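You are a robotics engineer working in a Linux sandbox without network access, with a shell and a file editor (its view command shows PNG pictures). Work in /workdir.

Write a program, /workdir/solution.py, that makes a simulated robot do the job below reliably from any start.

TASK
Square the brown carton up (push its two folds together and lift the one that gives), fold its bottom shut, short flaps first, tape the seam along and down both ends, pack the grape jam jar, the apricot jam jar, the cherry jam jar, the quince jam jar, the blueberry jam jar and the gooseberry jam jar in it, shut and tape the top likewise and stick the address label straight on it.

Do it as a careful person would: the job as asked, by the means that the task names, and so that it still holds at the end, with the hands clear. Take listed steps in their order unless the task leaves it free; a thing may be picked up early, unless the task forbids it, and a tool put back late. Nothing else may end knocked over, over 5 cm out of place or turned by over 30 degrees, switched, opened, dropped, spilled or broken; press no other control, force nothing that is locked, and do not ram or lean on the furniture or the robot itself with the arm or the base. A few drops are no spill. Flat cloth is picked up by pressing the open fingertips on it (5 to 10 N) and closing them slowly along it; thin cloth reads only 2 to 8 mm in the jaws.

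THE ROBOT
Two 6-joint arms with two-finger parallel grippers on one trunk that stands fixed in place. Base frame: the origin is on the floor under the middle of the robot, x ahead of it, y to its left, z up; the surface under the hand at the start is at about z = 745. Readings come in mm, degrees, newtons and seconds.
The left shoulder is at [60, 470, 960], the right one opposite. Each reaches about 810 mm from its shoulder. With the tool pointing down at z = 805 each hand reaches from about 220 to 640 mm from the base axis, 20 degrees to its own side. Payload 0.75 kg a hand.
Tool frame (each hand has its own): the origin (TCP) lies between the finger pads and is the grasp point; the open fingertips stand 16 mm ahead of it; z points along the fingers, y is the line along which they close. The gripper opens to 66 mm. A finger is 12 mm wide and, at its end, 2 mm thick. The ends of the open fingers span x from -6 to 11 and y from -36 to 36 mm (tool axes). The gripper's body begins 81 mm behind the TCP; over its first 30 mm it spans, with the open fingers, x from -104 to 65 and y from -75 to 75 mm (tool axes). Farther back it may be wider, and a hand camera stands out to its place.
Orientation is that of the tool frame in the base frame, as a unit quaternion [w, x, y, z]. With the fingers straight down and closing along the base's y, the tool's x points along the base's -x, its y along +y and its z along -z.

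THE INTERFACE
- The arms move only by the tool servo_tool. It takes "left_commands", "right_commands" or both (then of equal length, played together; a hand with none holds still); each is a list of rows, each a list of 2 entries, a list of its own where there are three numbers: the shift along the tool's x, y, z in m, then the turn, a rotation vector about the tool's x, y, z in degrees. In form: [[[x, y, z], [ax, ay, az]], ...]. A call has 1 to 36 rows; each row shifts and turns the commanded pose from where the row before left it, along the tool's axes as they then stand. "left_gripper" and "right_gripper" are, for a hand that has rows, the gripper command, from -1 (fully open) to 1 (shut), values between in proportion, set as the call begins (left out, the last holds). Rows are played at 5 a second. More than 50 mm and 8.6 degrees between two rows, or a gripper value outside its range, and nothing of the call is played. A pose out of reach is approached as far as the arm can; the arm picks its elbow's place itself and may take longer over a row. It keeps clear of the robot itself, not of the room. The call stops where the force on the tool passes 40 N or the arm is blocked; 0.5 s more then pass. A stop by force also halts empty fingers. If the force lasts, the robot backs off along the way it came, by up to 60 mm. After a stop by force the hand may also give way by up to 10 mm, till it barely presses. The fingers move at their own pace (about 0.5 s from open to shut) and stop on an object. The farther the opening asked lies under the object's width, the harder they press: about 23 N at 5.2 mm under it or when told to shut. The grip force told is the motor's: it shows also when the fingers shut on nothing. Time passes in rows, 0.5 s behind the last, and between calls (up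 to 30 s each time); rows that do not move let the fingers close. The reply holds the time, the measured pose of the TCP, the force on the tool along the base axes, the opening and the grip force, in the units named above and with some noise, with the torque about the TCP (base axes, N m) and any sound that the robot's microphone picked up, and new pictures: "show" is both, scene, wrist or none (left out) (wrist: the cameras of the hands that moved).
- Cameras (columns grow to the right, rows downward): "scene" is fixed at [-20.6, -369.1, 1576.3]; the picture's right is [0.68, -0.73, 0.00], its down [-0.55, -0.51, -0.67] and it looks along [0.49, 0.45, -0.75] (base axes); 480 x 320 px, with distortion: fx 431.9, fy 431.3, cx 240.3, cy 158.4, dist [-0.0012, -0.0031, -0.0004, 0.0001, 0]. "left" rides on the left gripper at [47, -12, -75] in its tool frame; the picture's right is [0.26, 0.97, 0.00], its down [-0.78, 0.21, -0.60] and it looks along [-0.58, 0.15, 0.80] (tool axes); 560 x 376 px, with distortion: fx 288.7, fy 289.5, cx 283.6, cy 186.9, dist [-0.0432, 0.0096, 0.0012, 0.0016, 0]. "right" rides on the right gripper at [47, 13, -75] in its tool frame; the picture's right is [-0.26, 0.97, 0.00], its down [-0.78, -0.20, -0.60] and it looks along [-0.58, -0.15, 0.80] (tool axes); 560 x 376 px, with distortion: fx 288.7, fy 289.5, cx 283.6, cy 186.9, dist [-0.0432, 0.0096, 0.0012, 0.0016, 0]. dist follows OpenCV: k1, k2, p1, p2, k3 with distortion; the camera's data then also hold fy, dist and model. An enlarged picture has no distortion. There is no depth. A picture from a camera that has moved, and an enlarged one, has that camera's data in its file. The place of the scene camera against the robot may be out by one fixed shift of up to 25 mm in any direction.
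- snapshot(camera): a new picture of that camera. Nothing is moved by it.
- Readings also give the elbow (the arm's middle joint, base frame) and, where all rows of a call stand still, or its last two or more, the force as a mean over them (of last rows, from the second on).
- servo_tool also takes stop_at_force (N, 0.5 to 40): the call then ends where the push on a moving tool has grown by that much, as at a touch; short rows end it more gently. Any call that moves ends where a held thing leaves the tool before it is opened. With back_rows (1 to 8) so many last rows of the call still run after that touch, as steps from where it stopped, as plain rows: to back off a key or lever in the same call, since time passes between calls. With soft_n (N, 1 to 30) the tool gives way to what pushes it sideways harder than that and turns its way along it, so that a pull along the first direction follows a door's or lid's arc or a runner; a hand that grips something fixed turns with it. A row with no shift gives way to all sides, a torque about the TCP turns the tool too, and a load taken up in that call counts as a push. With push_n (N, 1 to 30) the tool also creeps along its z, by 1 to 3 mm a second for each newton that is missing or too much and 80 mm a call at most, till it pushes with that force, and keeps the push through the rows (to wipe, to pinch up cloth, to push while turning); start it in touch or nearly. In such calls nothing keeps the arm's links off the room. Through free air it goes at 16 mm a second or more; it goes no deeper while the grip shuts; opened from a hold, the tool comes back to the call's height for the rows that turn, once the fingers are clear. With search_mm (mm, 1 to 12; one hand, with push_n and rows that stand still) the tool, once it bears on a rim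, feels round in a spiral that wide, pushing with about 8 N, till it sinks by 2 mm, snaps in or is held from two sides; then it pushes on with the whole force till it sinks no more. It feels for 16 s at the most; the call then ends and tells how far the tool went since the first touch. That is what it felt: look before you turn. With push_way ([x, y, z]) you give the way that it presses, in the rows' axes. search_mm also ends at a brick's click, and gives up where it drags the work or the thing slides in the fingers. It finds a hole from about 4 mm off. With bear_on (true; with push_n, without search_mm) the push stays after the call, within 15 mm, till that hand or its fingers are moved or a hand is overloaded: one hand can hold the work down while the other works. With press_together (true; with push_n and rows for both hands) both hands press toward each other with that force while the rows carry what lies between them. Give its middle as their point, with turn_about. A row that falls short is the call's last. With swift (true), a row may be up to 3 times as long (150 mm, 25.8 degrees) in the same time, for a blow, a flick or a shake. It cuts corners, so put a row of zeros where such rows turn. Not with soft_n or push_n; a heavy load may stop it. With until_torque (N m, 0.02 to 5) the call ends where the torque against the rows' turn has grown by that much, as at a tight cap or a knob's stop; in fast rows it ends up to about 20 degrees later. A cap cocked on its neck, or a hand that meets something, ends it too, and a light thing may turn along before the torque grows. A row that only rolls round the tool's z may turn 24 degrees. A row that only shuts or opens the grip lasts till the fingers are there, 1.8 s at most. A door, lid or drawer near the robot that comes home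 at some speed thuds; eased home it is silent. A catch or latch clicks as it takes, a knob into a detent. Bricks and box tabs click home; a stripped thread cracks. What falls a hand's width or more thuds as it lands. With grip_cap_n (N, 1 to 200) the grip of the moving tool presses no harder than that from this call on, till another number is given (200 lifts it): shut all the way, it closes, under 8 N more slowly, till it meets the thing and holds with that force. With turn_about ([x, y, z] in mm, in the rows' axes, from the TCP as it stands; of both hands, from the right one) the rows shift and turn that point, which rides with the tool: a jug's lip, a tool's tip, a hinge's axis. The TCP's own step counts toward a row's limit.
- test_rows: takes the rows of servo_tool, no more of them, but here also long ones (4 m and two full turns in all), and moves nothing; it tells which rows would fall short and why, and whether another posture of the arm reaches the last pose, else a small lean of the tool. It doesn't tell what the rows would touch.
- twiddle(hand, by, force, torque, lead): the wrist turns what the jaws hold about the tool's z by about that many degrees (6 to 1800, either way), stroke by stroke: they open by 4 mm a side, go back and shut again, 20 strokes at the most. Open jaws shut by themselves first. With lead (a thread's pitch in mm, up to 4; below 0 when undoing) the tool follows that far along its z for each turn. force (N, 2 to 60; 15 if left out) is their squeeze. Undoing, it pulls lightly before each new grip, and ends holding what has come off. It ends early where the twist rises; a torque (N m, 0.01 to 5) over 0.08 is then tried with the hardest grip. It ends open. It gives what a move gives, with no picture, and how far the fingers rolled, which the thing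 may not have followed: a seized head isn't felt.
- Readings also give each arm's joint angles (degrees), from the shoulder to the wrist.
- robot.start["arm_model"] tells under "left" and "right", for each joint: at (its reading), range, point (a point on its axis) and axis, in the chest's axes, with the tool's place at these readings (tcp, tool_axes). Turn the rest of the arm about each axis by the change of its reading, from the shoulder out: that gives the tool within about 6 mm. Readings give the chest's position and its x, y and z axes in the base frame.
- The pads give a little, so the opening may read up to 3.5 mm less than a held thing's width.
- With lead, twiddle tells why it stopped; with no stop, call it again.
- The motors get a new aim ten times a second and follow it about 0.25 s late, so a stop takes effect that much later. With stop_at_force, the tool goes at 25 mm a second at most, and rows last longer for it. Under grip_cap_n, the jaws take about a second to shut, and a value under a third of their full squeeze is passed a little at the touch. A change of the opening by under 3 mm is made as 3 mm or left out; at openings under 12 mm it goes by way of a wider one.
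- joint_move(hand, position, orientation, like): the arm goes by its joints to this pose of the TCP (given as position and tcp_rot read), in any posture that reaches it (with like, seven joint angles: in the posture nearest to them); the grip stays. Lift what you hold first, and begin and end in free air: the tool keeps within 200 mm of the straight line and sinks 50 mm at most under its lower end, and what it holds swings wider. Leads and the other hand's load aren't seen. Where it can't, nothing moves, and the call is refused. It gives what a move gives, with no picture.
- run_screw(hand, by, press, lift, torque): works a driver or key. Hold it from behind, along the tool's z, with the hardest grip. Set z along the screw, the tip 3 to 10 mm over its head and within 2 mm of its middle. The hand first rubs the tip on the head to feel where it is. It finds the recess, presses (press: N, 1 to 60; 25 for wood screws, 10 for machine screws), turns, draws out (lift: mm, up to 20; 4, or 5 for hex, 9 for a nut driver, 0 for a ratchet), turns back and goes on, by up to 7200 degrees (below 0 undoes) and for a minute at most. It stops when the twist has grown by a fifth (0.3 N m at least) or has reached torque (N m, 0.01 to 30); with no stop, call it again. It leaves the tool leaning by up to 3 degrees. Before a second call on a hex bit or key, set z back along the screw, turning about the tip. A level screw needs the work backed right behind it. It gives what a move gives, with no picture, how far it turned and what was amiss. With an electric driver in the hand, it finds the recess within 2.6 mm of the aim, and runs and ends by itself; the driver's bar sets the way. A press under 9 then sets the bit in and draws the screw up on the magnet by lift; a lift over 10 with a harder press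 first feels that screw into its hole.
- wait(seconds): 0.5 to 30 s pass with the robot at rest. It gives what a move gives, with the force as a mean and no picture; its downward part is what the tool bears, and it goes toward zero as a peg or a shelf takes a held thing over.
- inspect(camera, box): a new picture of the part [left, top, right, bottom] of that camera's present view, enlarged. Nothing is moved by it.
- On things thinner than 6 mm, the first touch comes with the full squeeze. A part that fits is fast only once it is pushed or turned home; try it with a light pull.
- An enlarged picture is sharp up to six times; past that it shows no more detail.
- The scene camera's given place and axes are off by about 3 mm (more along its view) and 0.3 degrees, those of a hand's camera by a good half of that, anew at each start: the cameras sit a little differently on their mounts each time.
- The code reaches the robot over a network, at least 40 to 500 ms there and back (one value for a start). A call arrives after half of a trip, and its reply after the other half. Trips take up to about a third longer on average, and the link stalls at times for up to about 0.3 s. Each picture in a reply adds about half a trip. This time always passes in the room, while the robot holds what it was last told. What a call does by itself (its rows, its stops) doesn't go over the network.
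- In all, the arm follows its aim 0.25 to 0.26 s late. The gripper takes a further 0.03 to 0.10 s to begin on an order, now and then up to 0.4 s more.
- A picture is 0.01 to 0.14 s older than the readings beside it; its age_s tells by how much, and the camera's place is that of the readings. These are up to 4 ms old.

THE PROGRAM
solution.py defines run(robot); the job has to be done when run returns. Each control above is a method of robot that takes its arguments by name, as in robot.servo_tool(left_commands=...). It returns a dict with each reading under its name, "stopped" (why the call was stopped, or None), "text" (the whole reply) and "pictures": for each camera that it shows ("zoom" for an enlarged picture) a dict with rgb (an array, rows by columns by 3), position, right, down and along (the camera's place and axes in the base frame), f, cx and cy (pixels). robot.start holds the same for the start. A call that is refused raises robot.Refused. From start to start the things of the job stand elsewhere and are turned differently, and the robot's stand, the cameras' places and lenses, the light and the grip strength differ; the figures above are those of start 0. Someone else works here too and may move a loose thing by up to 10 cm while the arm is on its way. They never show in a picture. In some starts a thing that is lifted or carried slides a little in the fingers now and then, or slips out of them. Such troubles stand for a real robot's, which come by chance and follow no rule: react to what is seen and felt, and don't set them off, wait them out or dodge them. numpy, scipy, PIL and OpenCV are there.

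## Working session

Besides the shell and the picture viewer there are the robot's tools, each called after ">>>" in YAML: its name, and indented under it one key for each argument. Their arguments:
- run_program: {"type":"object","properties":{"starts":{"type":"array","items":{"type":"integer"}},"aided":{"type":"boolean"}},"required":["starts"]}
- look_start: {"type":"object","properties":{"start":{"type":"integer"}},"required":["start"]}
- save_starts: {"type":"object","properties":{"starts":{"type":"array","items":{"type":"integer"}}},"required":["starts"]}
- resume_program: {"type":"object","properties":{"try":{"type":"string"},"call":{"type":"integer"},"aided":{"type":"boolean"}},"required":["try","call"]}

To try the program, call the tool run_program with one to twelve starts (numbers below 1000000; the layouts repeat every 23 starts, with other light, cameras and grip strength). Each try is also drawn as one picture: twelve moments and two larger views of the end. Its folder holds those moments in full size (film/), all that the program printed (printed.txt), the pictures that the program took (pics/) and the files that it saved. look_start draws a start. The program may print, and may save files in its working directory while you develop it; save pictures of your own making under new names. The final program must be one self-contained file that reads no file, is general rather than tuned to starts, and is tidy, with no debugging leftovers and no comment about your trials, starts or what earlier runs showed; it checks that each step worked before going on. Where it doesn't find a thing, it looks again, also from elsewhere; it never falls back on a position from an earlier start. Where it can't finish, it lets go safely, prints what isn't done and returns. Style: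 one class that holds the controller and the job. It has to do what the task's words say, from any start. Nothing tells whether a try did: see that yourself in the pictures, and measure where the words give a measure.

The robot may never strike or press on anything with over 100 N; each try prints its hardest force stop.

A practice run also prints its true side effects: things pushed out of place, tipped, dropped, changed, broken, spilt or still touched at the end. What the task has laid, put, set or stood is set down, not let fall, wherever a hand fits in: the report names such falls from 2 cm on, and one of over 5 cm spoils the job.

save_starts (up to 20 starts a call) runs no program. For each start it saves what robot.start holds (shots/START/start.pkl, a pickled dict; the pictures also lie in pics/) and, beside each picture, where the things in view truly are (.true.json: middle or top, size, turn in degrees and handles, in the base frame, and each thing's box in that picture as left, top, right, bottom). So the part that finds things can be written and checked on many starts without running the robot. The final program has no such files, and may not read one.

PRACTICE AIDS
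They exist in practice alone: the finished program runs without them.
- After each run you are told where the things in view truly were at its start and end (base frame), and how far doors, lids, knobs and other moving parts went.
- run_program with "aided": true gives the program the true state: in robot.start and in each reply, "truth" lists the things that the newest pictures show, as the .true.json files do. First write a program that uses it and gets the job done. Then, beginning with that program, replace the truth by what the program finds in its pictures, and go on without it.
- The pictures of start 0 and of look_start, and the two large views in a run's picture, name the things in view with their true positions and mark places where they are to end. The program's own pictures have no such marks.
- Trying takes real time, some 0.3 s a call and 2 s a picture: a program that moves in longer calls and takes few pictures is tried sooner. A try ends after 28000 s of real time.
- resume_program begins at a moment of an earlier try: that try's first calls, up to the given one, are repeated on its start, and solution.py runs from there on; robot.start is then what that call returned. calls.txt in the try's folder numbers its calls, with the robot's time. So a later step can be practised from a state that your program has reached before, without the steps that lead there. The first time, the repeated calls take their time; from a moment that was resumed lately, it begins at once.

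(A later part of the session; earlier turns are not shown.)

>>> run_program:
  starts: [233,234,235,237,239,241,242,243,244,248,249,251]

```text
start 233: the program ran to its end; ended at 1453 s after 704 calls; force stops 0; side effects: none; picture: runs/129_start233/film.png
truly, at the start (base frame, mm): brown carton middle [343.0, -26.0, 747.0], turned -17.0 degrees; grape jam jar middle [409.0, 277.0, 783.0], turned 99.0 degrees; brown carton inside top [331.0, -66.0, 818.0], turned -17.0 degrees; apricot jam jar middle [407.0, 367.0, 783.0], turned 77.0 degrees; cherry jam jar middle [321.0, 275.0, 783.0], turned 111.0 degrees; quince jam jar middle [319.0, 365.0, 783.0], turned 86.0 degrees; blueberry jam jar middle [233.0, 273.0, 783.0], turned 91.0 degrees; gooseberry jam jar middle [231.0, 362.0, 783.0], turned 103.0 degrees; address label middle [484.0, -313.0, 820.0], turned -103.0 degrees; brown carton left wall middle [314.0, -17.0, 753.0], turned to 2.0 degrees (shut 90.0, open 0.0); brown carton left top flap middle [337.0, 59.0, 753.0], turned to 0.0 degrees (shut 90.0, open 0.0); brown carton front top flap middle [367.0, 54.0, 747.0], turned to 0.0 degrees (shut 90.0, open 0.0); brown carton left bottom flap middle [291.0, -94.0, 753.0], turned to 0.0 degrees (shut 90.0, open 0.0); brown carton front bottom flap middle [319.0, -106.0, 747.0], turned to 0.0 degrees (shut 90.0, open 0.0); jam jar board middle [320.0, 320.0, 750.0], turned 91.0 degrees; brown carton back wall middle [477.0, -66.0, 756.0], turned to 178.0 degrees (shut 90.0, open 0.0)
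truly, at the end (base frame, mm): brown carton middle [280.0, -32.0, 795.0], turned 144.0 degrees; address label middle [299.0, 10.0, 845.0], turned -128.0 degrees; brown carton right top flap middle [270.0, 63.0, 839.0], turned to 89.9 degrees (shut 90.0, open 0.0); brown carton back top flap middle [347.0, 53.0, 843.0], turned to 90.2 degrees (shut 90.0, open 0.0); jam jar board middle [320.0, 320.0, 750.0], turned 91.0 degrees; brown carton right wall middle [242.0, 85.0, 795.0], turned to 91.4 degrees (shut 90.0, open 0.0); brown carton back wall middle [368.0, 82.0, 795.0], turned to 88.6 degrees (shut 90.0, open 0.0); brown carton front top flap middle [301.0, -3.0, 843.0], turned to 90.2 degrees (shut 90.0, open 0.0); label feeder middle [510.0, -318.0, 782.0], turned -103.0 degrees; brown carton left top flap middle [378.0, -13.0, 839.0], turned to 89.9 degrees (shut 90.0, open 0.0); red tape gun middle [408.0, -515.0, 774.0], turned 7.0 degrees; brown carton left wall middle [406.0, -35.0, 795.0], turned to 91.4 degrees (shut 90.0, open 0.0)
truly, parts that move: brown carton left wall turns from 90 (shut) to 0 (open) degrees: 2 at the start, 2 to 135 on the way, 91.4 at the end; brown carton left top flap turns from 90 (shut) to 0 (open) degrees: 0 at the start, -53.2 to 93.6 on the way, 89.9 at the end; brown carton front top flap turns from 90 (shut) to 0 (open) degrees: 0 at the start, 0 to 90.3 on the way, 90.2 at the end; brown carton left bottom flap turns from 90 (shut) to 0 (open) degrees: 0 at the start, 0 to 94.4 on the way, 89.7 at the end; brown carton front bottom flap turns from 90 (shut) to 0 (open) degrees: 0 at the start, 0 to 90.3 on the way, 90 at the end; brown carton back wall turns from 90 (shut) to 0 (open) degrees: 178 at the start,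 45 to 178 on the way, 88.6 at the end; brown carton back top flap turns from 90 (shut) to 0 (open) degrees: 0 at the start, -23.2 to 90.3 on the way, 90.2 at the end; brown carton back bottom flap turns from 90 (shut) to 0 (open) degrees: 0 at the start, -11.5 to 90.3 on the way, 90 at the end
Trouble: stopped in row 5 (left hand): the held thing left the tool; the commanded pose is now the measured one
The parcel is done.

start 234: the program ran to its end; ended at 1443 s after 740 calls; force stops 0; side effects: none; picture: runs/129_start234/film.png
truly, at the start (base frame, mm): grape jam jar middle [545.0, 383.0, 783.0], turned 126.0 degrees; brown carton inside top [317.0, -5.0, 818.0], turned 0.0 degrees; apricot jam jar middle [503.0, 463.0, 783.0], turned 104.0 degrees; cherry jam jar middle [467.0, 342.0, 783.0], turned 138.0 degrees; quince jam jar middle [425.0, 422.0, 783.0], turned 113.0 degrees; blueberry jam jar middle [389.0, 301.0, 783.0], turned 118.0 degrees; gooseberry jam jar middle [347.0, 381.0, 783.0], turned 130.0 degrees; address label middle [443.0, -177.0, 820.0], turned -87.0 degrees; brown carton front bottom flap middle [317.0, -47.0, 747.0], turned to 0.0 degrees (shut 90.0, open 0.0); brown carton left wall middle [286.0, 36.0, 753.0], turned to 2.0 degrees (shut 90.0, open 0.0); brown carton left bottom flap middle [287.0, -43.0, 753.0], turned to 0.0 degrees (shut 90.0, open 0.0); brown carton back wall middle [456.0, 38.0, 756.0], turned to 178.0 degrees (shut 90.0, open 0.0); brown carton back bottom flap middle [457.0, -46.0, 756.0], turned to 0.0 degrees (shut 90.0, open 0.0); brown carton left top flap middle [286.0, 116.0, 753.0], turned to 0.0 degrees (shut 90.0, open 0.0); brown carton front top flap middle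 [316.0, 120.0, 747.0], turned to 0.0 degrees (shut 90.0, open 0.0); brown carton back top flap middle [456.0, 121.0, 756.0], turned to 0.0 degrees (shut 90.0, open 0.0)
truly, at the end (base frame, mm): brown carton middle [387.0, 75.0, 795.0], turned -34.0 degrees; address label middle [323.0, 1.0, 845.0], turned -124.0 degrees; brown carton left top flap middle [290.0, 53.0, 839.0], turned to 89.9 degrees (shut 90.0, open 0.0); red tape gun middle [361.0, -421.0, 774.0], turned -3.0 degrees; brown carton front top flap middle [367.0, 46.0, 843.0], turned to 90.2 degrees (shut 90.0, open 0.0); brown carton back top flap middle [324.0, -12.0, 843.0], turned to 90.2 degrees (shut 90.0, open 0.0); brown carton left wall middle [261.0, 74.0, 795.0], turned to 91.4 degrees (shut 90.0, open 0.0); label feeder middle [469.0, -175.0, 782.0], turned -87.0 degrees; brown carton right top flap middle [401.0, -19.0, 839.0], turned to 89.9 degrees (shut 90.0, open 0.0); brown carton back wall middle [304.0, -42.0, 795.0], turned to 88.6 degrees (shut 90.0, open 0.0); jam jar board middle [446.0, 382.0, 750.0], turned 118.0 degrees; brown carton right wall middle [430.0, -40.0, 795.0], turned to 91.4 degrees (shut 90.0, open 0.0)
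truly, parts that move: brown carton front bottom flap turns from 90 (shut) to 0 (open) degrees: 0 at the start, -5.2 to 90.3 on the way, 90 at the end; brown carton left wall turns from 90 (shut) to 0 (open) degrees: 2 at the start, 2 to 135 on the way, 91.4 at the end; brown carton left bottom flap turns from 90 (shut) to 0 (open) degrees: 0 at the start, -1.5 to 97.8 on the way, 89.7 at the end; brown carton back wall turns from 90 (shut) to 0 (open) degrees: 178 at the start, 45 to 178 on the way, 88.6 at the end; brown carton back bottom flap turns from 90 (shut) to 0 (open) degrees: 0 at the start, -14.9 to 90.3 on the way, 90 at the end; brown carton left top flap turns from 90 (shut) to 0 (open) degrees: 0 at the start, -43.6 to 90 on the way, 89.9 at the end; brown carton front top flap turns from 90 (shut) to 0 (open) degrees: 0 at the start, -23.1 to 90.3 on the way, 90.2 at the end; brown carton back top flap turns from 90 (shut) to 0 (open) degrees: 0 at the start, -0.1 to 90.3 on the way, 90.2 at the end
Trouble: the right hand fell short
The parcel is done.

start 235: the program ran to its end; ended at 557 s after 217 calls; force stops 0; side effects: none; picture: runs/129_start235/film.png
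truly, at the start (base frame, mm): grape jam jar middle [246.0, 241.0, 783.0], turned -63.0 degrees; brown carton inside top [295.0, -126.0, 818.0], turned -3.0 degrees; apricot jam jar middle [274.0, 156.0, 783.0], turned -85.0 degrees; cherry jam jar middle [329.0, 269.0, 783.0], turned -51.0 degrees; quince jam jar middle [358.0, 184.0, 783.0], turned -76.0 degrees; blueberry jam jar middle [412.0, 297.0, 783.0], turned -71.0 degrees; gooseberry jam jar middle [441.0, 212.0, 783.0], turned -59.0 degrees; address label middle [411.0, -288.0, 820.0], turned -122.0 degrees; brown carton front top flap middle [303.0, 0.0, 747.0], turned to 0.0 degrees (shut 90.0, open 0.0); brown carton left top flap middle [272.0, -2.0, 753.0], turned to 0.0 degrees (shut 90.0, open 0.0); brown carton back top flap middle [442.0, -8.0, 756.0], turned to 0.0 degrees (shut 90.0, open 0.0); brown carton left wall middle [268.0, -82.0, 753.0], turned to 2.0 degrees (shut 90.0, open 0.0); brown carton back wall middle [437.0, -92.0, 756.0], turned to 178.0 degrees (shut 90.0, open 0.0); brown carton right top flap middle [472.0, -14.0, 749.0], turned to -0.0 degrees (shut 90.0, open 0.0); brown carton left bottom flap middle [263.0, -162.0, 753.0], turned to 0.0 degrees (shut 90.0, open 0.0); brown carton front bottom flap middle [293.0, -167.0, 747.0], turned to 0.0 degrees (shut 90.0, open 0.0)
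truly, at the end (base frame, mm): brown carton middle [451.0, -51.0, 747.0], turned 160.0 degrees; grape jam jar middle [245.0, 244.0, 783.0], turned -64.0 degrees; brown carton inside top [465.0, -11.0, 818.0], turned 160.0 degrees; apricot jam jar middle [274.0, 158.0, 783.0], turned -86.0 degrees; cherry jam jar middle [329.0, 271.0, 783.0], turned -52.0 degrees; quince jam jar middle [358.0, 190.0, 783.0], turned -77.0 degrees; blueberry jam jar middle [413.0, 299.0, 783.0], turned -72.0 degrees; gooseberry jam jar middle [441.0, 213.0, 783.0], turned -60.0 degrees; address label middle [411.0, -288.0, 820.0], turned -122.0 degrees; brown carton back top flap middle [309.0, -88.0, 823.0], turned to 0.4 degrees (shut 90.0, open 0.0); label feeder middle [433.0, -301.0, 782.0], turned -122.0 degrees; brown carton back bottom flap middle [367.0, 69.0, 827.0], turned to -6.0 degrees (shut 90.0, open 0.0); jam jar board middle [343.0, 228.0, 750.0], turned -72.0 degrees; brown carton right bottom flap middle [328.0, 80.0, 784.0], turned to 1.0 degrees (shut 90.0, open 0.0); brown carton right top flap middle [272.0, -70.0, 784.0], turned to 0.9 degrees (shut 90.0, open 0.0); brown carton left top flap middle [462.0, -140.0, 787.0], turned to -1.2 degrees (shut 90.0, open 0.0)
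truly, parts that move: brown carton front top flap turns from 90 (shut) to 0 (open) degrees: 0 at the start, 0 to 0.9 on the way, 0.9 at the end; brown carton left top flap turns from 90 (shut) to 0 (open) degrees: 0 at the start, -1.2 to 1.2 on the way, -1.2 at the end; brown carton back top flap turns from 90 (shut) to 0 (open) degrees: 0 at the start, 0 to 3.2 on the way, 0.4 at the end; brown carton left wall turns from 90 (shut) to 0 (open) degrees: 2 at the start, 2 to 48.4 on the way, 48.4 at the end; brown carton back wall turns from 90 (shut) to 0 (open) degrees: 178 at the start, 82.3 to 178 on the way, 148.7 at the end; brown carton right top flap turns from 90 (shut) to 0 (open) degrees: -0 at the start, -0.3 to 0.9 on the way, 0.9 at the end; brown carton left bottom flap turns from 90 (shut) to 0 (open) degrees: 0 at the start, -0.6 to 9.7 on the way, 1.5 at the end; brown carton front bottom flap turns from 90 (shut) to 0 (open) degrees: 0 at the start, -4.8 to 3.8 on the way, -1.4 at the end
Trouble: the carton doesn't stand
Trouble: the right hand can't reach the flap
Trouble: the right hand can't reach the flap
Trouble: the right hand can't reach the flap
Trouble: the right hand can't reach the flap
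Trouble: the right hand can't reach the flap
Trouble: the right hand can't reach the flap
Not done: squaring the carton up; shutting and taping its bottom; turning it over; packing the grape jam jar; packing the apricot jam jar; packing the cherry jam jar; packing the quince jam jar; packing the blueberry jam jar; packing the gooseberry jam jar; shutting and taping its top; sticking the label on

start 237: the program ran to its end; ended at 2329 s after 1115 calls; force stops 0; side effects: none; picture: runs/129_start237/film.png
truly, at the start (base frame, mm): brown carton middle [395.0, 70.0, 747.0], turned -23.0 degrees; grape jam jar middle [443.0, 450.0, 783.0], turned -92.0 degrees; brown carton inside top [378.0, 31.0, 818.0], turned -23.0 degrees; apricot jam jar middle [427.0, 362.0, 783.0], turned -114.0 degrees; cherry jam jar middle [530.0, 435.0, 783.0], turned -80.0 degrees; quince jam jar middle [514.0, 346.0, 783.0], turned -105.0 degrees; blueberry jam jar middle [616.0, 419.0, 783.0], turned -100.0 degrees; gooseberry jam jar middle [600.0, 330.0, 783.0], turned -88.0 degrees; address label middle [519.0, -188.0, 820.0], turned -123.0 degrees; brown carton left bottom flap middle [336.0, 8.0, 753.0], turned to 0.0 degrees (shut 90.0, open 0.0); brown carton left wall middle [367.0, 82.0, 753.0], turned to 2.0 degrees (shut 90.0, open 0.0); brown carton front bottom flap middle [362.0, -7.0, 747.0], turned to 0.0 degrees (shut 90.0, open 0.0); brown carton left top flap middle [399.0, 155.0, 753.0], turned to 0.0 degrees (shut 90.0, open 0.0); brown carton front top flap middle [428.0, 147.0, 747.0], turned to 0.0 degrees (shut 90.0, open 0.0); brown carton back bottom flap middle [490.0, -63.0, 756.0], turned to 0.0 degrees (shut 90.0, open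 0.0); brown carton back wall middle [524.0, 14.0, 756.0], turned to 178.0 degrees (shut 90.0, open 0.0)
truly, at the end (base frame, mm): brown carton middle [381.0, 72.0, 795.0], turned -36.0 degrees; address label middle [313.0, -1.0, 845.0], turned -129.0 degrees; brown carton left top flap middle [284.0, 54.0, 839.0], turned to 89.9 degrees (shut 90.0, open 0.0); brown carton front top flap middle [359.0, 44.0, 843.0], turned to 90.2 degrees (shut 90.0, open 0.0); red tape gun middle [424.0, -400.0, 774.0], turned 5.0 degrees; brown carton back top flap middle [315.0, -14.0, 843.0], turned to 90.2 degrees (shut 90.0, open 0.0); brown carton left wall middle [255.0, 75.0, 795.0], turned to 90.5 degrees (shut 90.0, open 0.0); brown carton right top flap middle [391.0, -24.0, 839.0], turned to 89.9 degrees (shut 90.0, open 0.0); brown carton back wall middle [294.0, -42.0, 795.0], turned to 89.5 degrees (shut 90.0, open 0.0); brown carton right wall middle [419.0, -46.0, 795.0], turned to 90.5 degrees (shut 90.0, open 0.0); label feeder middle [541.0, -202.0, 782.0], turned -123.0 degrees
truly, parts that move: brown carton left bottom flap turns from 90 (shut) to 0 (open) degrees: 0 at the start, -2.6 to 98.9 on the way, 89.7 at the end; brown carton left wall turns from 90 (shut) to 0 (open) degrees: 2 at the start, 2 to 135 on the way, 90.5 at the end; brown carton front bottom flap turns from 90 (shut) to 0 (open) degrees: 0 at the start, -5.6 to 90.3 on the way, 90 at the end; brown carton left top flap turns from 90 (shut) to 0 (open) degrees: 0 at the start, -44.3 to 90 on the way, 89.9 at the end; brown carton front top flap turns from 90 (shut) to 0 (open) degrees: 0 at the start, -23.1 to 90.3 on the way, 90.2 at the end; brown carton back bottom flap turns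 from 90 (shut) to 0 (open) degrees: 0 at the start, -14.6 to 90.3 on the way, 90 at the end; brown carton back wall turns from 90 (shut) to 0 (open) degrees: 178 at the start, 45 to 178 on the way, 89.5 at the end; brown carton back top flap turns from 90 (shut) to 0 (open) degrees: 0 at the start, -6.7 to 90.3 on the way, 90.2 at the end
Trouble: stopped in row 5 (right hand): the held thing left the tool; the commanded pose is now the measured one
Trouble: the tape doesn't stick to the carton
Trouble: the carton isn't where it was
Trouble: the carton stands out of the tape gun's reach
Trouble: the carton isn't where it was
Trouble: the carton isn't where it was
Trouble: the carton isn't where it was
The parcel is done.

start 239: the program ran to its end; ended at 1673 s after 801 calls; force stops 0; side effects: none; picture: runs/129_start239/film.png
truly, at the start (base frame, mm): brown carton middle [343.0, 113.0, 747.0], turned -94.0 degrees; grape jam jar middle [406.0, 480.0, 783.0], turned -117.0 degrees; brown carton inside top [301.0, 116.0, 818.0], turned -94.0 degrees; apricot jam jar middle [355.0, 406.0, 783.0], turned -139.0 degrees; cherry jam jar middle [479.0, 430.0, 783.0], turned -105.0 degrees; quince jam jar middle [427.0, 356.0, 783.0], turned -130.0 degrees; blueberry jam jar middle [551.0, 379.0, 783.0], turned -125.0 degrees; gooseberry jam jar middle [499.0, 306.0, 783.0], turned -113.0 degrees; address label middle [457.0, -231.0, 820.0], turned -81.0 degrees; brown carton back wall middle [333.0, -26.0, 756.0], turned to 178.0 degrees (shut 90.0, open 0.0); brown carton back top flap middle [416.0, -33.0, 756.0], turned to 0.0 degrees (shut 90.0, open 0.0); brown carton back bottom flap middle [249.0, -20.0, 756.0], turned to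 0.0 degrees (shut 90.0, open 0.0); brown carton front top flap middle [427.0, 107.0, 747.0], turned to 0.0 degrees (shut 90.0, open 0.0); brown carton left wall middle [345.0, 143.0, 753.0], turned to 2.0 degrees (shut 90.0, open 0.0); brown carton left top flap middle [425.0, 137.0, 753.0], turned to 0.0 degrees (shut 90.0, open 0.0); brown carton front bottom flap middle [259.0, 119.0, 747.0], turned to 0.0 degrees (shut 90.0, open 0.0)
truly, at the end (base frame, mm): brown carton middle [374.0, 75.0, 795.0], turned -36.0 degrees; address label middle [305.0, 2.0, 845.0], turned -129.0 degrees; brown carton left top flap middle [276.0, 56.0, 839.0], turned to 89.8 degrees (shut 90.0, open 0.0); brown carton front top flap middle [353.0, 46.0, 843.0], turned to 90.1 degrees (shut 90.0, open 0.0); red tape gun middle [366.0, -429.0, 774.0], turned 18.0 degrees; brown carton left wall middle [248.0, 78.0, 795.0], turned to 91.5 degrees (shut 90.0, open 0.0); label feeder middle [483.0, -227.0, 782.0], turned -81.0 degrees; brown carton back top flap middle [307.0, -10.0, 843.0], turned to 90.1 degrees (shut 90.0, open 0.0); brown carton right top flap middle [384.0, -20.0, 839.0], turned to 89.8 degrees (shut 90.0, open 0.0); brown carton back wall middle [286.0, -39.0, 795.0], turned to 88.5 degrees (shut 90.0, open 0.0); jam jar board middle [453.0, 393.0, 750.0], turned -125.0 degrees; brown carton right wall middle [412.0, -42.0, 795.0], turned to 91.5 degrees (shut 90.0, open 0.0)
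truly, parts that move: brown carton back wall turns from 90 (shut) to 0 (open) degrees: 178 at the start, 45 to 178 on the way, 88.5 at the end; brown carton back top flap turns from 90 (shut) to 0 (open) degrees: 0 at the start, -0.5 to 90.3 on the way, 90.1 at the end; brown carton back bottom flap turns from 90 (shut) to 0 (open) degrees: 0 at the start, -7.3 to 90.3 on the way, 90 at the end; brown carton front top flap turns from 90 (shut) to 0 (open) degrees: 0 at the start, -22.6 to 90.3 on the way, 90.1 at the end; brown carton left wall turns from 90 (shut) to 0 (open) degrees: 2 at the start, 2 to 135 on the way, 91.5 at the end; brown carton left top flap turns from 90 (shut) to 0 (open) degrees: 0 at the start, -43.4 to 90 on the way, 89.8 at the end; brown carton front bottom flap turns from 90 (shut) to 0 (open) degrees: 0 at the start, -3.9 to 90.3 on the way, 90 at the end; brown carton left bottom flap turns from 90 (shut) to 0 (open) degrees: 0 at the start, -6.7 to 99.7 on the way, 89.7 at the end
The parcel is done.

start 241: the program ran to its end; ended at 2588 s after 1224 calls; force stops 0; side effects: none; picture: runs/129_start241/film.png
truly, at the start (base frame, mm): grape jam jar middle [426.0, 258.0, 783.0], turned 36.0 degrees; brown carton inside top [318.0, 4.0, 818.0], turned 13.0 degrees; apricot jam jar middle [506.0, 300.0, 783.0], turned 14.0 degrees; cherry jam jar middle [385.0, 336.0, 783.0], turned 48.0 degrees; quince jam jar middle [465.0, 378.0, 783.0], turned 23.0 degrees; blueberry jam jar middle [345.0, 414.0, 783.0], turned 28.0 degrees; gooseberry jam jar middle [424.0, 456.0, 783.0], turned 40.0 degrees; address label middle [474.0, -202.0, 820.0], turned -107.0 degrees; brown carton left wall middle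 [279.0, 39.0, 753.0], turned to 2.0 degrees (shut 90.0, open 0.0); brown carton left bottom flap middle [297.0, -39.0, 753.0], turned to 0.0 degrees (shut 90.0, open 0.0); brown carton front bottom flap middle [327.0, -36.0, 747.0], turned to 0.0 degrees (shut 90.0, open 0.0); brown carton left top flap middle [260.0, 116.0, 753.0], turned to 0.0 degrees (shut 90.0, open 0.0); brown carton front top flap middle [289.0, 127.0, 747.0], turned to 0.0 degrees (shut 90.0, open 0.0); brown carton back wall middle [444.0, 77.0, 756.0], turned to 178.0 degrees (shut 90.0, open 0.0); brown carton back bottom flap middle [463.0, -4.0, 756.0], turned to 0.0 degrees (shut 90.0, open 0.0); jam jar board middle [425.0, 357.0, 750.0], turned 28.0 degrees
truly, at the end (base frame, mm): brown carton middle [289.0, -69.0, 795.0], turned 148.0 degrees; grape jam jar middle [366.0, -69.0, 781.0], turned 0.0 degrees; brown carton inside top [328.0, -9.0, 753.0], turned 148.0 degrees; apricot jam jar middle [262.0, -4.0, 781.0], turned 18.0 degrees; cherry jam jar middle [399.0, -15.0, 781.0], turned 53.0 degrees; quince jam jar middle [293.0, 49.0, 781.0], turned 29.0 degrees; blueberry jam jar middle [315.0, -36.0, 777.0], turned 32.0 degrees; gooseberry jam jar middle [347.0, 16.0, 777.0], turned 44.0 degrees; address label middle [474.0, -202.0, 820.0], turned -107.0 degrees; brown carton front top flap middle [291.0, -68.0, 879.0], turned to 3.5 degrees (shut 90.0, open 0.0); brown carton back top flap middle [374.0, 53.0, 878.0], turned to -8.1 degrees (shut 90.0, open 0.0); brown carton right top flap middle [241.0, 46.0, 875.0], turned to -5.5 degrees (shut 90.0, open 0.0); brown carton left top flap middle [420.0, -67.0, 875.0], turned to -6.1 degrees (shut 90.0, open 0.0); red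 tape gun middle [400.0, -429.0, 774.0], turned 10.0 degrees; jam jar board middle [425.0, 357.0, 750.0], turned 28.0 degrees; label feeder middle [499.0, -209.0, 782.0], turned -107.0 degrees
truly, parts that move: brown carton left wall turns from 90 (shut) to 0 (open) degrees: 2 at the start, 2 to 135 on the way, 92.5 at the end; brown carton left bottom flap turns from 90 (shut) to 0 (open) degrees: 0 at the start, -3.5 to 94.9 on the way, 89.7 at the end; brown carton front bottom flap turns from 90 (shut) to 0 (open) degrees: 0 at the start, -0.6 to 90.3 on the way, 90 at the end; brown carton left top flap turns from 90 (shut) to 0 (open) degrees: 0 at the start, -52.4 to 3 on the way, -6.1 at the end; brown carton front top flap turns from 90 (shut) to 0 (open) degrees: 0 at the start, 0 to 3.6 on the way, 3.5 at the end; brown carton back wall turns from 90 (shut) to 0 (open) degrees: 178 at the start, 45 to 178 on the way, 87.5 at the end; brown carton back bottom flap turns from 90 (shut) to 0 (open) degrees: 0 at the start, -13.8 to 90.3 on the way, 90 at the end; brown carton back top flap turns from 90 (shut) to 0 (open) degrees: 0 at the start, -23.4 to 1.3 on the way, -8.1 at the end
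Trouble: the grape isn't where it was
Trouble: a short flap stays up
Trouble: a short flap stays up
Trouble: a short flap stays up
Trouble: a short flap stays up
Trouble: a short flap stays up
Trouble: a short flap stays up
Trouble: a short flap stays up
Not done: shutting and taping its top; sticking the label on

start 242: the program ran to its end; ended at 1404 s after 699 calls; force stops 0; side effects: none; picture: runs/129_start242/film.png
truly, at the start (base frame, mm): brown carton middle [345.0, -75.0, 747.0], turned 10.0 degrees; grape jam jar middle [559.0, 411.0, 783.0], turned 162.0 degrees; brown carton inside top [352.0, -116.0, 818.0], turned 10.0 degrees; apricot jam jar middle [478.0, 450.0, 783.0], turned 140.0 degrees; cherry jam jar middle [521.0, 332.0, 783.0], turned 174.0 degrees; quince jam jar middle [440.0, 371.0, 783.0], turned 149.0 degrees; blueberry jam jar middle [483.0, 253.0, 783.0], turned 154.0 degrees; gooseberry jam jar middle [402.0, 292.0, 783.0], turned 166.0 degrees; address label middle [486.0, -261.0, 820.0], turned -81.0 degrees; brown carton left top flap middle [301.0, -1.0, 753.0], turned to 0.0 degrees (shut 90.0, open 0.0); brown carton left wall middle [315.0, -80.0, 753.0], turned to 2.0 degrees (shut 90.0, open 0.0); brown carton front top flap middle [330.0, 8.0, 747.0], turned to 0.0 degrees (shut 90.0, open 0.0); brown carton back top flap middle [468.0, 32.0, 756.0], turned to 0.0 degrees (shut 90.0, open 0.0); brown carton back wall middle [483.0, -50.0, 756.0], turned to 178.0 degrees (shut 90.0, open 0.0); brown carton left bottom flap middle [329.0, -159.0, 753.0], turned to 0.0 degrees (shut 90.0, open 0.0); brown carton front bottom flap middle [360.0, -157.0, 747.0], turned to 0.0 degrees (shut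 90.0, open 0.0)
truly, at the end (base frame, mm): brown carton middle [373.0, 81.0, 795.0], turned -36.0 degrees; address label middle [306.0, 3.0, 845.0], turned -129.0 degrees; brown carton left top flap middle [275.0, 62.0, 839.0], turned to 89.9 degrees (shut 90.0, open 0.0); brown carton front top flap middle [352.0, 52.0, 843.0], turned to 90.2 degrees (shut 90.0, open 0.0); brown carton left wall middle [247.0, 84.0, 795.0], turned to 91.5 degrees (shut 90.0, open 0.0); brown carton back top flap middle [306.0, -4.0, 843.0], turned to 90.2 degrees (shut 90.0, open 0.0); red tape gun middle [406.0, -444.0, 774.0], turned 16.0 degrees; brown carton right top flap middle [383.0, -15.0, 839.0], turned to 89.9 degrees (shut 90.0, open 0.0); label feeder middle [511.0, -257.0, 782.0], turned -81.0 degrees; brown carton back wall middle [285.0, -33.0, 795.0], turned to 88.5 degrees (shut 90.0, open 0.0); jam jar board middle [481.0, 351.0, 750.0], turned 154.0 degrees; brown carton right wall middle [411.0, -37.0, 795.0], turned to 91.5 degrees (shut 90.0, open 0.0)
truly, parts that move: brown carton left top flap turns from 90 (shut) to 0 (open) degrees: 0 at the start, -43.5 to 90 on the way, 89.9 at the end; brown carton left wall turns from 90 (shut) to 0 (open) degrees: 2 at the start, 2 to 135 on the way, 91.5 at the end; brown carton front top flap turns from 90 (shut) to 0 (open) degrees: 0 at the start, -23.5 to 90.3 on the way, 90.2 at the end; brown carton back top flap turns from 90 (shut) to 0 (open) degrees: 0 at the start, 0 to 90.3 on the way, 90.2 at the end; brown carton back wall turns from 90 (shut) to 0 (open) degrees: 178 at the start, 45 to 178 on the way, 88.5 at the end; brown carton left bottom flap turns from 90 (shut) to 0 (open) degrees: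 0 at the start, -0.3 to 98.2 on the way, 89.7 at the end; brown carton front bottom flap turns from 90 (shut) to 0 (open) degrees: 0 at the start, -5.8 to 90.3 on the way, 90 at the end; brown carton right top flap turns from 90 (shut) to 0 (open) degrees: -0 at the start, -53 to 92.4 on the way, 89.9 at the end
The parcel is done.

start 243: the program ran to its end; ended at 1376 s after 715 calls; force stops 0; side effects: none; picture: runs/129_start243/film.png
truly, at the start (base frame, mm): grape jam jar middle [432.0, 310.0, 783.0], turned -115.0 degrees; brown carton inside top [378.0, -135.0, 818.0], turned -7.0 degrees; apricot jam jar middle [383.0, 234.0, 783.0], turned -137.0 degrees; cherry jam jar middle [506.0, 262.0, 783.0], turned -103.0 degrees; quince jam jar middle [457.0, 186.0, 783.0], turned -128.0 degrees; blueberry jam jar middle [580.0, 214.0, 783.0], turned -123.0 degrees; gooseberry jam jar middle [531.0, 139.0, 783.0], turned -111.0 degrees; address label middle [535.0, -354.0, 820.0], turned -97.0 degrees; brown carton left wall middle [353.0, -90.0, 753.0], turned to 2.0 degrees (shut 90.0, open 0.0); brown carton left top flap middle [362.0, -10.0, 753.0], turned to 0.0 degrees (shut 90.0, open 0.0); brown carton front top flap middle [393.0, -10.0, 747.0], turned to 0.0 degrees (shut 90.0, open 0.0); brown carton left bottom flap middle [344.0, -169.0, 753.0], turned to 0.0 degrees (shut 90.0, open 0.0); brown carton front bottom flap middle [373.0, -176.0, 747.0], turned to 0.0 degrees (shut 90.0, open 0.0); brown carton back wall middle [522.0, -109.0, 756.0], turned to 178.0 degrees (shut 90.0, open 0.0); brown carton back top flap middle [531.0, -26.0, 756.0], turned to 0.0 degrees (shut 90.0, open 0.0); jam jar board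 middle [482.0, 224.0, 750.0], turned -123.0 degrees
truly, at the end (base frame, mm): brown carton middle [385.0, 61.0, 795.0], turned -36.0 degrees; address label middle [322.0, -11.0, 845.0], turned -129.0 degrees; brown carton left top flap middle [287.0, 42.0, 839.0], turned to 89.9 degrees (shut 90.0, open 0.0); brown carton back top flap middle [318.0, -24.0, 843.0], turned to 90.2 degrees (shut 90.0, open 0.0); brown carton front top flap middle [364.0, 32.0, 843.0], turned to 90.2 degrees (shut 90.0, open 0.0); brown carton right top flap middle [395.0, -34.0, 839.0], turned to 89.9 degrees (shut 90.0, open 0.0); brown carton left wall middle [259.0, 64.0, 795.0], turned to 91.5 degrees (shut 90.0, open 0.0); brown carton back wall middle [297.0, -53.0, 795.0], turned to 88.5 degrees (shut 90.0, open 0.0); brown carton right wall middle [423.0, -56.0, 795.0], turned to 91.5 degrees (shut 90.0, open 0.0); jam jar board middle [482.0, 224.0, 750.0], turned -123.0 degrees
truly, parts that move: brown carton left wall turns from 90 (shut) to 0 (open) degrees: 2 at the start, 2 to 135 on the way, 91.5 at the end; brown carton left top flap turns from 90 (shut) to 0 (open) degrees: 0 at the start, -43.8 to 90 on the way, 89.9 at the end; brown carton front top flap turns from 90 (shut) to 0 (open) degrees: 0 at the start, -23 to 90.3 on the way, 90.2 at the end; brown carton left bottom flap turns from 90 (shut) to 0 (open) degrees: 0 at the start, -0.8 to 99.2 on the way, 89.7 at the end; brown carton front bottom flap turns from 90 (shut) to 0 (open) degrees: 0 at the start, -1.5 to 90.3 on the way, 90 at the end; brown carton back wall turns from 90 (shut) to 0 (open) degrees: 178 at the start, 45 to 178 on the way, 88.5 at the end; brown carton back top flap turns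 from 90 (shut) to 0 (open) degrees: 0 at the start, -0.7 to 90.3 on the way, 90.2 at the end; brown carton back bottom flap turns from 90 (shut) to 0 (open) degrees: 0 at the start, -13.6 to 90.3 on the way, 90 at the end
Trouble: the grape isn't where it was
The parcel is done.

start 244: the program ran to its end; ended at 1332 s after 682 calls; force stops 0; side effects: none; picture: runs/129_start244/film.png
truly, at the start (base frame, mm): brown carton middle [378.0, -155.0, 747.0], turned 8.0 degrees; grape jam jar middle [565.0, 267.0, 783.0], turned 143.0 degrees; brown carton inside top [384.0, -197.0, 818.0], turned 8.0 degrees; apricot jam jar middle [502.0, 331.0, 783.0], turned 121.0 degrees; cherry jam jar middle [502.0, 205.0, 783.0], turned 155.0 degrees; quince jam jar middle [439.0, 269.0, 783.0], turned 130.0 degrees; blueberry jam jar middle [440.0, 143.0, 783.0], turned 135.0 degrees; gooseberry jam jar middle [376.0, 208.0, 783.0], turned 147.0 degrees; address label middle [452.0, -357.0, 820.0], turned -95.0 degrees; brown carton left top flap middle [338.0, -80.0, 753.0], turned to 0.0 degrees (shut 90.0, open 0.0); brown carton front top flap middle [367.0, -72.0, 747.0], turned to 0.0 degrees (shut 90.0, open 0.0); brown carton left wall middle [348.0, -159.0, 753.0], turned to 2.0 degrees (shut 90.0, open 0.0); brown carton left bottom flap middle [359.0, -239.0, 753.0], turned to 0.0 degrees (shut 90.0, open 0.0); brown carton back top flap middle [506.0, -54.0, 756.0], turned to 0.0 degrees (shut 90.0, open 0.0); brown carton front bottom flap middle [389.0, -238.0, 747.0], turned to 0.0 degrees (shut 90.0, open 0.0); brown carton back wall middle [517.0, -137.0, 756.0], turned to 178.0 degrees (shut 90.0, open 0.0)
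truly, at the end (base frame, mm): brown carton middle [298.0, -52.0, 795.0], turned 143.0 degrees; address label middle [323.0, -7.0, 845.0], turned -129.0 degrees; brown carton right top flap middle [289.0, 43.0, 839.0], turned to 89.9 degrees (shut 90.0, open 0.0); brown carton back top flap middle [366.0, 32.0, 843.0], turned to 90.2 degrees (shut 90.0, open 0.0); brown carton front top flap middle [319.0, -24.0, 843.0], turned to 90.2 degrees (shut 90.0, open 0.0); label feeder middle [478.0, -360.0, 782.0], turned -95.0 degrees; brown carton left top flap middle [396.0, -35.0, 839.0], turned to 89.9 degrees (shut 90.0, open 0.0); brown carton right wall middle [261.0, 65.0, 795.0], turned to 91.5 degrees (shut 90.0, open 0.0); brown carton back wall middle [387.0, 60.0, 795.0], turned to 88.5 degrees (shut 90.0, open 0.0); jam jar board middle [471.0, 237.0, 750.0], turned 134.0 degrees; brown carton left wall middle [424.0, -58.0, 795.0], turned to 91.5 degrees (shut 90.0, open 0.0)
truly, parts that move: brown carton left top flap turns from 90 (shut) to 0 (open) degrees: 0 at the start, -51.9 to 95 on the way, 89.9 at the end; brown carton front top flap turns from 90 (shut) to 0 (open) degrees: 0 at the start, -0.4 to 90.3 on the way, 90.2 at the end; brown carton left wall turns from 90 (shut) to 0 (open) degrees: 2 at the start, 2 to 135 on the way, 91.5 at the end; brown carton left bottom flap turns from 90 (shut) to 0 (open) degrees: 0 at the start, 0 to 95.3 on the way, 89.7 at the end; brown carton back top flap turns from 90 (shut) to 0 (open) degrees: 0 at the start, -21.2 to 90.3 on the way, 90.2 at the end; brown carton front bottom flap turns from 90 (shut) to 0 (open) degrees: 0 at the start, -2 to 90.2 on the way, 90 at the end; brown carton back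 wall turns from 90 (shut) to 0 (open) degrees: 178 at the start, 45 to 178 on the way, 88.5 at the end; brown carton right top flap turns from 90 (shut) to 0 (open) degrees: -0 at the start, -43.2 to 90 on the way, 89.9 at the end
The parcel is done.

start 248: the program ran to its end; ended at 1604 s after 815 calls; force stops 0; side effects: none; picture: runs/129_start248/film.png
truly, at the start (base frame, mm): grape jam jar middle [479.0, 419.0, 783.0], turned 130.0 degrees; brown carton inside top [313.0, -35.0, 818.0], turned 10.0 degrees; apricot jam jar middle [432.0, 495.0, 783.0], turned 108.0 degrees; cherry jam jar middle [404.0, 372.0, 783.0], turned 142.0 degrees; quince jam jar middle [357.0, 449.0, 783.0], turned 117.0 degrees; blueberry jam jar middle [330.0, 326.0, 783.0], turned 122.0 degrees; gooseberry jam jar middle [282.0, 402.0, 783.0], turned 134.0 degrees; address label middle [442.0, -208.0, 820.0], turned -106.0 degrees; brown carton left wall middle [276.0, 1.0, 753.0], turned to 2.0 degrees (shut 90.0, open 0.0); brown carton back wall middle [443.0, 30.0, 756.0], turned to 178.0 degrees (shut 90.0, open 0.0); brown carton front bottom flap middle [320.0, -76.0, 747.0], turned to 0.0 degrees (shut 90.0, open 0.0); brown carton left bottom flap middle [290.0, -78.0, 753.0], turned to 0.0 degrees (shut 90.0, open 0.0); brown carton front top flap middle [291.0, 89.0, 747.0], turned to 0.0 degrees (shut 90.0, open 0.0); brown carton left top flap middle [262.0, 80.0, 753.0], turned to 0.0 degrees (shut 90.0, open 0.0); brown carton back bottom flap middle [458.0, -52.0, 756.0], turned to 0.0 degrees (shut 90.0, open 0.0); brown carton back top flap middle [429.0, 113.0, 756.0], turned to 0.0 degrees (shut 90.0, open 0.0)
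truly, at the end (base frame, mm): brown carton middle [374.0, 67.0, 795.0], turned -36.0 degrees; address label middle [309.0, -3.0, 845.0], turned -125.0 degrees; brown carton left top flap middle [277.0, 48.0, 839.0], turned to 89.8 degrees (shut 90.0, open 0.0); red tape gun middle [357.0, -417.0, 774.0], turned 9.0 degrees; brown carton front top flap middle [353.0, 38.0, 843.0], turned to 90.1 degrees (shut 90.0, open 0.0); brown carton back top flap middle [308.0, -18.0, 843.0], turned to 90.1 degrees (shut 90.0, open 0.0); label feeder middle [467.0, -216.0, 782.0], turned -106.0 degrees; brown carton left wall middle [248.0, 69.0, 795.0], turned to 91.5 degrees (shut 90.0, open 0.0); jam jar board middle [381.0, 411.0, 750.0], turned 122.0 degrees; brown carton right top flap middle [385.0, -28.0, 839.0], turned to 89.8 degrees (shut 90.0, open 0.0); brown carton back wall middle [287.0, -47.0, 795.0], turned to 88.5 degrees (shut 90.0, open 0.0); brown carton right wall middle [414.0, -50.0, 795.0], turned to 91.5 degrees (shut 90.0, open 0.0)
truly, parts that move: brown carton left wall turns from 90 (shut) to 0 (open) degrees: 2 at the start, 2 to 135 on the way, 91.5 at the end; brown carton back wall turns from 90 (shut) to 0 (open) degrees: 178 at the start, 45 to 178 on the way, 88.5 at the end; brown carton front bottom flap turns from 90 (shut) to 0 (open) degrees: 0 at the start, -4.2 to 90.4 on the way, 90 at the end; brown carton left bottom flap turns from 90 (shut) to 0 (open) degrees: 0 at the start, -1.9 to 93.6 on the way, 89.7 at the end; brown carton front top flap turns from 90 (shut) to 0 (open) degrees: 0 at the start, -22.7 to 90.3 on the way, 90.1 at the end; brown carton left top flap turns from 90 (shut) to 0 (open) degrees: 0 at the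 start, -43.7 to 90 on the way, 89.8 at the end; brown carton back bottom flap turns from 90 (shut) to 0 (open) degrees: 0 at the start, -12.8 to 90.3 on the way, 90 at the end; brown carton back top flap turns from 90 (shut) to 0 (open) degrees: 0 at the start, -0.2 to 90.3 on the way, 90.1 at the end
The parcel is done.

start 249: the program ran to its end; ended at 1430 s after 739 calls; force stops 0; side effects: none; picture: runs/129_start249/film.png
truly, at the start (base frame, mm): grape jam jar middle [599.0, 369.0, 783.0], turned 124.0 degrees; brown carton inside top [440.0, -54.0, 818.0], turned 89.0 degrees; apricot jam jar middle [559.0, 449.0, 783.0], turned 102.0 degrees; cherry jam jar middle [520.0, 330.0, 783.0], turned 136.0 degrees; quince jam jar middle [480.0, 410.0, 783.0], turned 111.0 degrees; blueberry jam jar middle [441.0, 291.0, 783.0], turned 116.0 degrees; gooseberry jam jar middle [401.0, 371.0, 783.0], turned 128.0 degrees; address label middle [484.0, -235.0, 820.0], turned -90.0 degrees; brown carton front top flap middle [314.0, -51.0, 747.0], turned to 0.0 degrees (shut 90.0, open 0.0); brown carton left top flap middle [317.0, -82.0, 753.0], turned to 0.0 degrees (shut 90.0, open 0.0); brown carton left wall middle [397.0, -83.0, 753.0], turned to 2.0 degrees (shut 90.0, open 0.0); brown carton back top flap middle [317.0, 88.0, 756.0], turned to 0.0 degrees (shut 90.0, open 0.0); brown carton back wall middle [401.0, 87.0, 756.0], turned to 178.0 degrees (shut 90.0, open 0.0); brown carton right top flap middle [321.0, 118.0, 749.0], turned to -0.0 degrees (shut 90.0, open 0.0); brown carton right wall middle [401.0, 117.0, 749.0], turned to 2.0 degrees (shut 90.0, open 0.0); brown carton left bottom flap middle [477.0,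 -85.0, 753.0], turned to 0.0 degrees (shut 90.0, open 0.0)
truly, at the end (base frame, mm): brown carton middle [301.0, -51.0, 795.0], turned 145.0 degrees; address label middle [323.0, -9.0, 845.0], turned -128.0 degrees; brown carton right top flap middle [289.0, 44.0, 839.0], turned to 89.9 degrees (shut 90.0, open 0.0); brown carton back top flap middle [366.0, 35.0, 843.0], turned to 90.2 degrees (shut 90.0, open 0.0); brown carton front top flap middle [322.0, -22.0, 843.0], turned to 90.2 degrees (shut 90.0, open 0.0); red tape gun middle [432.0, -387.0, 774.0], turned 4.0 degrees; brown carton right wall middle [261.0, 65.0, 795.0], turned to 91.4 degrees (shut 90.0, open 0.0); brown carton left top flap middle [399.0, -31.0, 839.0], turned to 89.9 degrees (shut 90.0, open 0.0); brown carton back wall middle [387.0, 64.0, 795.0], turned to 88.6 degrees (shut 90.0, open 0.0); label feeder middle [510.0, -235.0, 782.0], turned -90.0 degrees; brown carton left wall middle [427.0, -52.0, 795.0], turned to 91.4 degrees (shut 90.0, open 0.0); jam jar board middle [500.0, 370.0, 750.0], turned 116.0 degrees
truly, parts that move: brown carton front top flap turns from 90 (shut) to 0 (open) degrees: 0 at the start, 0 to 90.3 on the way, 90.2 at the end; brown carton left top flap turns from 90 (shut) to 0 (open) degrees: 0 at the start, -53.5 to 95.5 on the way, 89.9 at the end; brown carton left wall turns from 90 (shut) to 0 (open) degrees: 2 at the start, 2 to 135 on the way, 91.4 at the end; brown carton back top flap turns from 90 (shut) to 0 (open) degrees: 0 at the start, -22.6 to 90.3 on the way, 90.2 at the end; brown carton back wall turns from 90 (shut) to 0 (open) degrees: 178 at the start, 45 to 178 on the way, 88.6 at the end; brown carton right top flap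 turns from 90 (shut) to 0 (open) degrees: -0 at the start, -43.9 to 90 on the way, 89.9 at the end; brown carton right wall turns from 90 (shut) to 0 (open) degrees: 2 at the start, 2 to 135 on the way, 91.4 at the end; brown carton left bottom flap turns from 90 (shut) to 0 (open) degrees: 0 at the start, -2.8 to 94.7 on the way, 89.7 at the end
Trouble: the cherry isn't where it was
The parcel is done.

start 251: the program ran to its end; ended at 1454 s after 740 calls; force stops 0; side effects: none; picture: runs/129_start251/film.png
truly, at the start (base frame, mm): brown carton middle [394.0, -53.0, 747.0], turned 3.0 degrees; grape jam jar middle [380.0, 233.0, 783.0], turned -81.0 degrees; brown carton inside top [397.0, -95.0, 818.0], turned 3.0 degrees; apricot jam jar middle [381.0, 143.0, 783.0], turned -103.0 degrees; cherry jam jar middle [468.0, 234.0, 783.0], turned -69.0 degrees; quince jam jar middle [469.0, 145.0, 783.0], turned -94.0 degrees; blueberry jam jar middle [556.0, 236.0, 783.0], turned -89.0 degrees; gooseberry jam jar middle [557.0, 146.0, 783.0], turned -77.0 degrees; address label middle [468.0, -266.0, 820.0], turned -96.0 degrees; brown carton left wall middle [364.0, -54.0, 753.0], turned to 2.0 degrees (shut 90.0, open 0.0); jam jar board middle [468.0, 189.0, 750.0], turned -89.0 degrees; brown carton left bottom flap middle [369.0, -134.0, 753.0], turned to 0.0 degrees (shut 90.0, open 0.0); brown carton left top flap middle [360.0, 25.0, 753.0], turned to 0.0 degrees (shut 90.0, open 0.0); brown carton front bottom flap middle [399.0, -137.0, 747.0], turned to 0.0 degrees (shut 90.0, open 0.0); brown carton front top flap middle [390.0, 31.0, 747.0], turned to 0.0 degrees (shut 90.0, open 0.0); brown carton back top flap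 middle [530.0, 39.0, 756.0], turned to 0.0 degrees (shut 90.0, open 0.0)
truly, at the end (base frame, mm): brown carton middle [379.0, 55.0, 795.0], turned -36.0 degrees; address label middle [313.0, -13.0, 845.0], turned -127.0 degrees; brown carton left top flap middle [281.0, 37.0, 839.0], turned to 89.9 degrees (shut 90.0, open 0.0); brown carton back top flap middle [312.0, -29.0, 843.0], turned to 90.2 degrees (shut 90.0, open 0.0); brown carton front top flap middle [358.0, 26.0, 843.0], turned to 90.2 degrees (shut 90.0, open 0.0); brown carton right top flap middle [389.0, -40.0, 839.0], turned to 89.9 degrees (shut 90.0, open 0.0); label feeder middle [494.0, -269.0, 782.0], turned -96.0 degrees; brown carton back wall middle [291.0, -58.0, 795.0], turned to 88.4 degrees (shut 90.0, open 0.0); brown carton left wall middle [253.0, 59.0, 795.0], turned to 91.6 degrees (shut 90.0, open 0.0); red tape gun middle [412.0, -479.0, 774.0], turned -5.0 degrees; brown carton right wall middle [417.0, -62.0, 795.0], turned to 91.6 degrees (shut 90.0, open 0.0); jam jar board middle [468.0, 189.0, 750.0], turned -89.0 degrees
truly, parts that move: brown carton left wall turns from 90 (shut) to 0 (open) degrees: 2 at the start, 2 to 135 on the way, 91.6 at the end; brown carton left bottom flap turns from 90 (shut) to 0 (open) degrees: 0 at the start, -1.6 to 106.2 on the way, 89.7 at the end; brown carton left top flap turns from 90 (shut) to 0 (open) degrees: 0 at the start, -43.1 to 90 on the way, 89.9 at the end; brown carton front bottom flap turns from 90 (shut) to 0 (open) degrees: 0 at the start, -2.3 to 90.3 on the way, 90 at the end; brown carton front top flap turns from 90 (shut) to 0 (open) degrees: 0 at the start, -23.2 to 90.3 on the way, 90.2 at the end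; brown carton back top flap turns from 90 (shut) to 0 (open) degrees: 0 at the start, -0.8 to 90.3 on the way, 90.2 at the end; brown carton back wall turns from 90 (shut) to 0 (open) degrees: 178 at the start, 45 to 178 on the way, 88.4 at the end; brown carton back bottom flap turns from 90 (shut) to 0 (open) degrees: 0 at the start, -17.2 to 90.3 on the way, 90 at the end
The parcel is done.
```

```bash
cd /workdir; mkdir -p bak/129 && cp p*.py dev2.py bak/129/; grep -vE "^\." runs/129_start235/log.txt | cut -c1-170 | sed -n 3,22p; n=$(grep -n "^STAND" runs/129_start235/log.txt | head -1 | cut -d: -f1); sed -n "$((n+1)),$((n+16))p" runs/129_start235/log.txt | grep -E "^\." | cut -c1-150
```

```text
calibrated 1865 1.62 [[-0.51, 0.2, -0.4, 1.05, 0.18, -1.82, -0.8, -1.16, -0.34, -0.17, -0.23, 0.02, 0.34, 0.08], [1.03, 0.02, 0.25, -3.41, -0.64, 3.15, -1.63, 1.41, 0.38,
calibrated 1865 0.65 [[-0.33, -0.25, -0.41, 1.18, 0.19, -1.83, -0.39, -1.55, -0.56, -0.26, -0.2, 0.02, -0.04, 0.44], [1.02, 0.23, 0.13, -3.39, -0.57, 3.21, -1.48, 1.64, -
  BOX 365 -88 y-2.7 r90 k2.9 [0 0 0 0|0 0 0 0] 0.79/224
== 1 squaring the carton up
MARK 1 call 48 t80 cpu30 mb247
GOAL [367.4 -10.2   5. ] 5
WAY 365 16 [([365.0, -32.0, 13.0], (90, 32, 66)), ([367.0, -10.0, 5.0], (90, -70, -104))]
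  BOX 369 -31 y14.0 r90 k1.8 [0 0 0 0|0 0 0 0] 0.74/240
GOAL [367.4 -10.2   5. ] 5
WAY 67 1 [([367.0, -10.0, 5.0], (90, -70, -70))]
  BOX 367 -11 y5.9 r90 k1.3 [0 0 0 0|0 0 0 0] 0.76/250
GOAL [367.4 -10.2   5. ] 5
PIN 1 (-95, 36, 10, 1)
table -0.7
landed 3.2
  BOX 352 -10 y6.1 r90 k36.4 [-1 6 -6 -4|-1 1 0 -0] 0.71/315
STAND [365.  -55.   57.1] 6
  BOX 394 -31 y159.7 r90 k31.6 [-2 0 -6 1|-2 1 1 -2] 0.78/623
TROUBLE wrapped:2667/set_up:1782 the carton doesn't stand call 123
  BOX 395 -31 y159.8 r90 k31.6 [0 1 -5 -0|-1 2 1 -3] 0.77/605
.104 s carry:1663 |r [347 -162 850] e[4 1.3 6.5] F[3 -1 3] w66
.conf 352 -10 y6.0 r90 k37.3 [1 4 -5 -3|-0 1 1 -0] 0.72/240
.107 p carry:1665 |r [334 -88 844] e[-1 0.2 0.7] F[-1 0 0] w66
.108 p pinch:1658 |r [335 -88 845] e[0 0 1.2] F[-2 -2 0] w3
.109 p carry:1668 |r [318 -52 961] e[1 1.4 2 ] F[5 7 3] w2
.110 p carry:1670 |r [304 -43 952] e[-0.5 3.2 7 ] F[2 3 4] w2
.111 p carry:1671 |r [304 -43 952] e[-0.8 2.7 5.1] F[1 6 3] w2
.112 p carry:1673 |r [305 -45 952] e[-0.2 1.4 4.4] F[0 1 1] w30
.113 p carry:1674 |r [285 -57 1022] e[0 0.4 0 ] F[1 0 -2] w30
.114 s park:1266 |r [290 -294 1132] e[2.5 1.8 0.6] F[6 4 6] w30
.115 p park:1268 |r [289 -294 1132] e[1.7 1.8 0.7] F[7 3 5] w66
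.118 s look:1340 |l [136 16 1122] e[-0.1 3.3 1.8] F[-1 12 -7] w66
.120 s park:1266 |l [290 294 1133] e[2 -1.7 0.9] F[5 -4 5] w66
.121 s look:1340 |r [172 -310 1162] e[2 1.3 1.8] F[4 2 4] w66
.123 s park:1266 |r [285 -297 1131] e[-3.3 -0.7 -0.9] F[-6 -2 -6] w66
```

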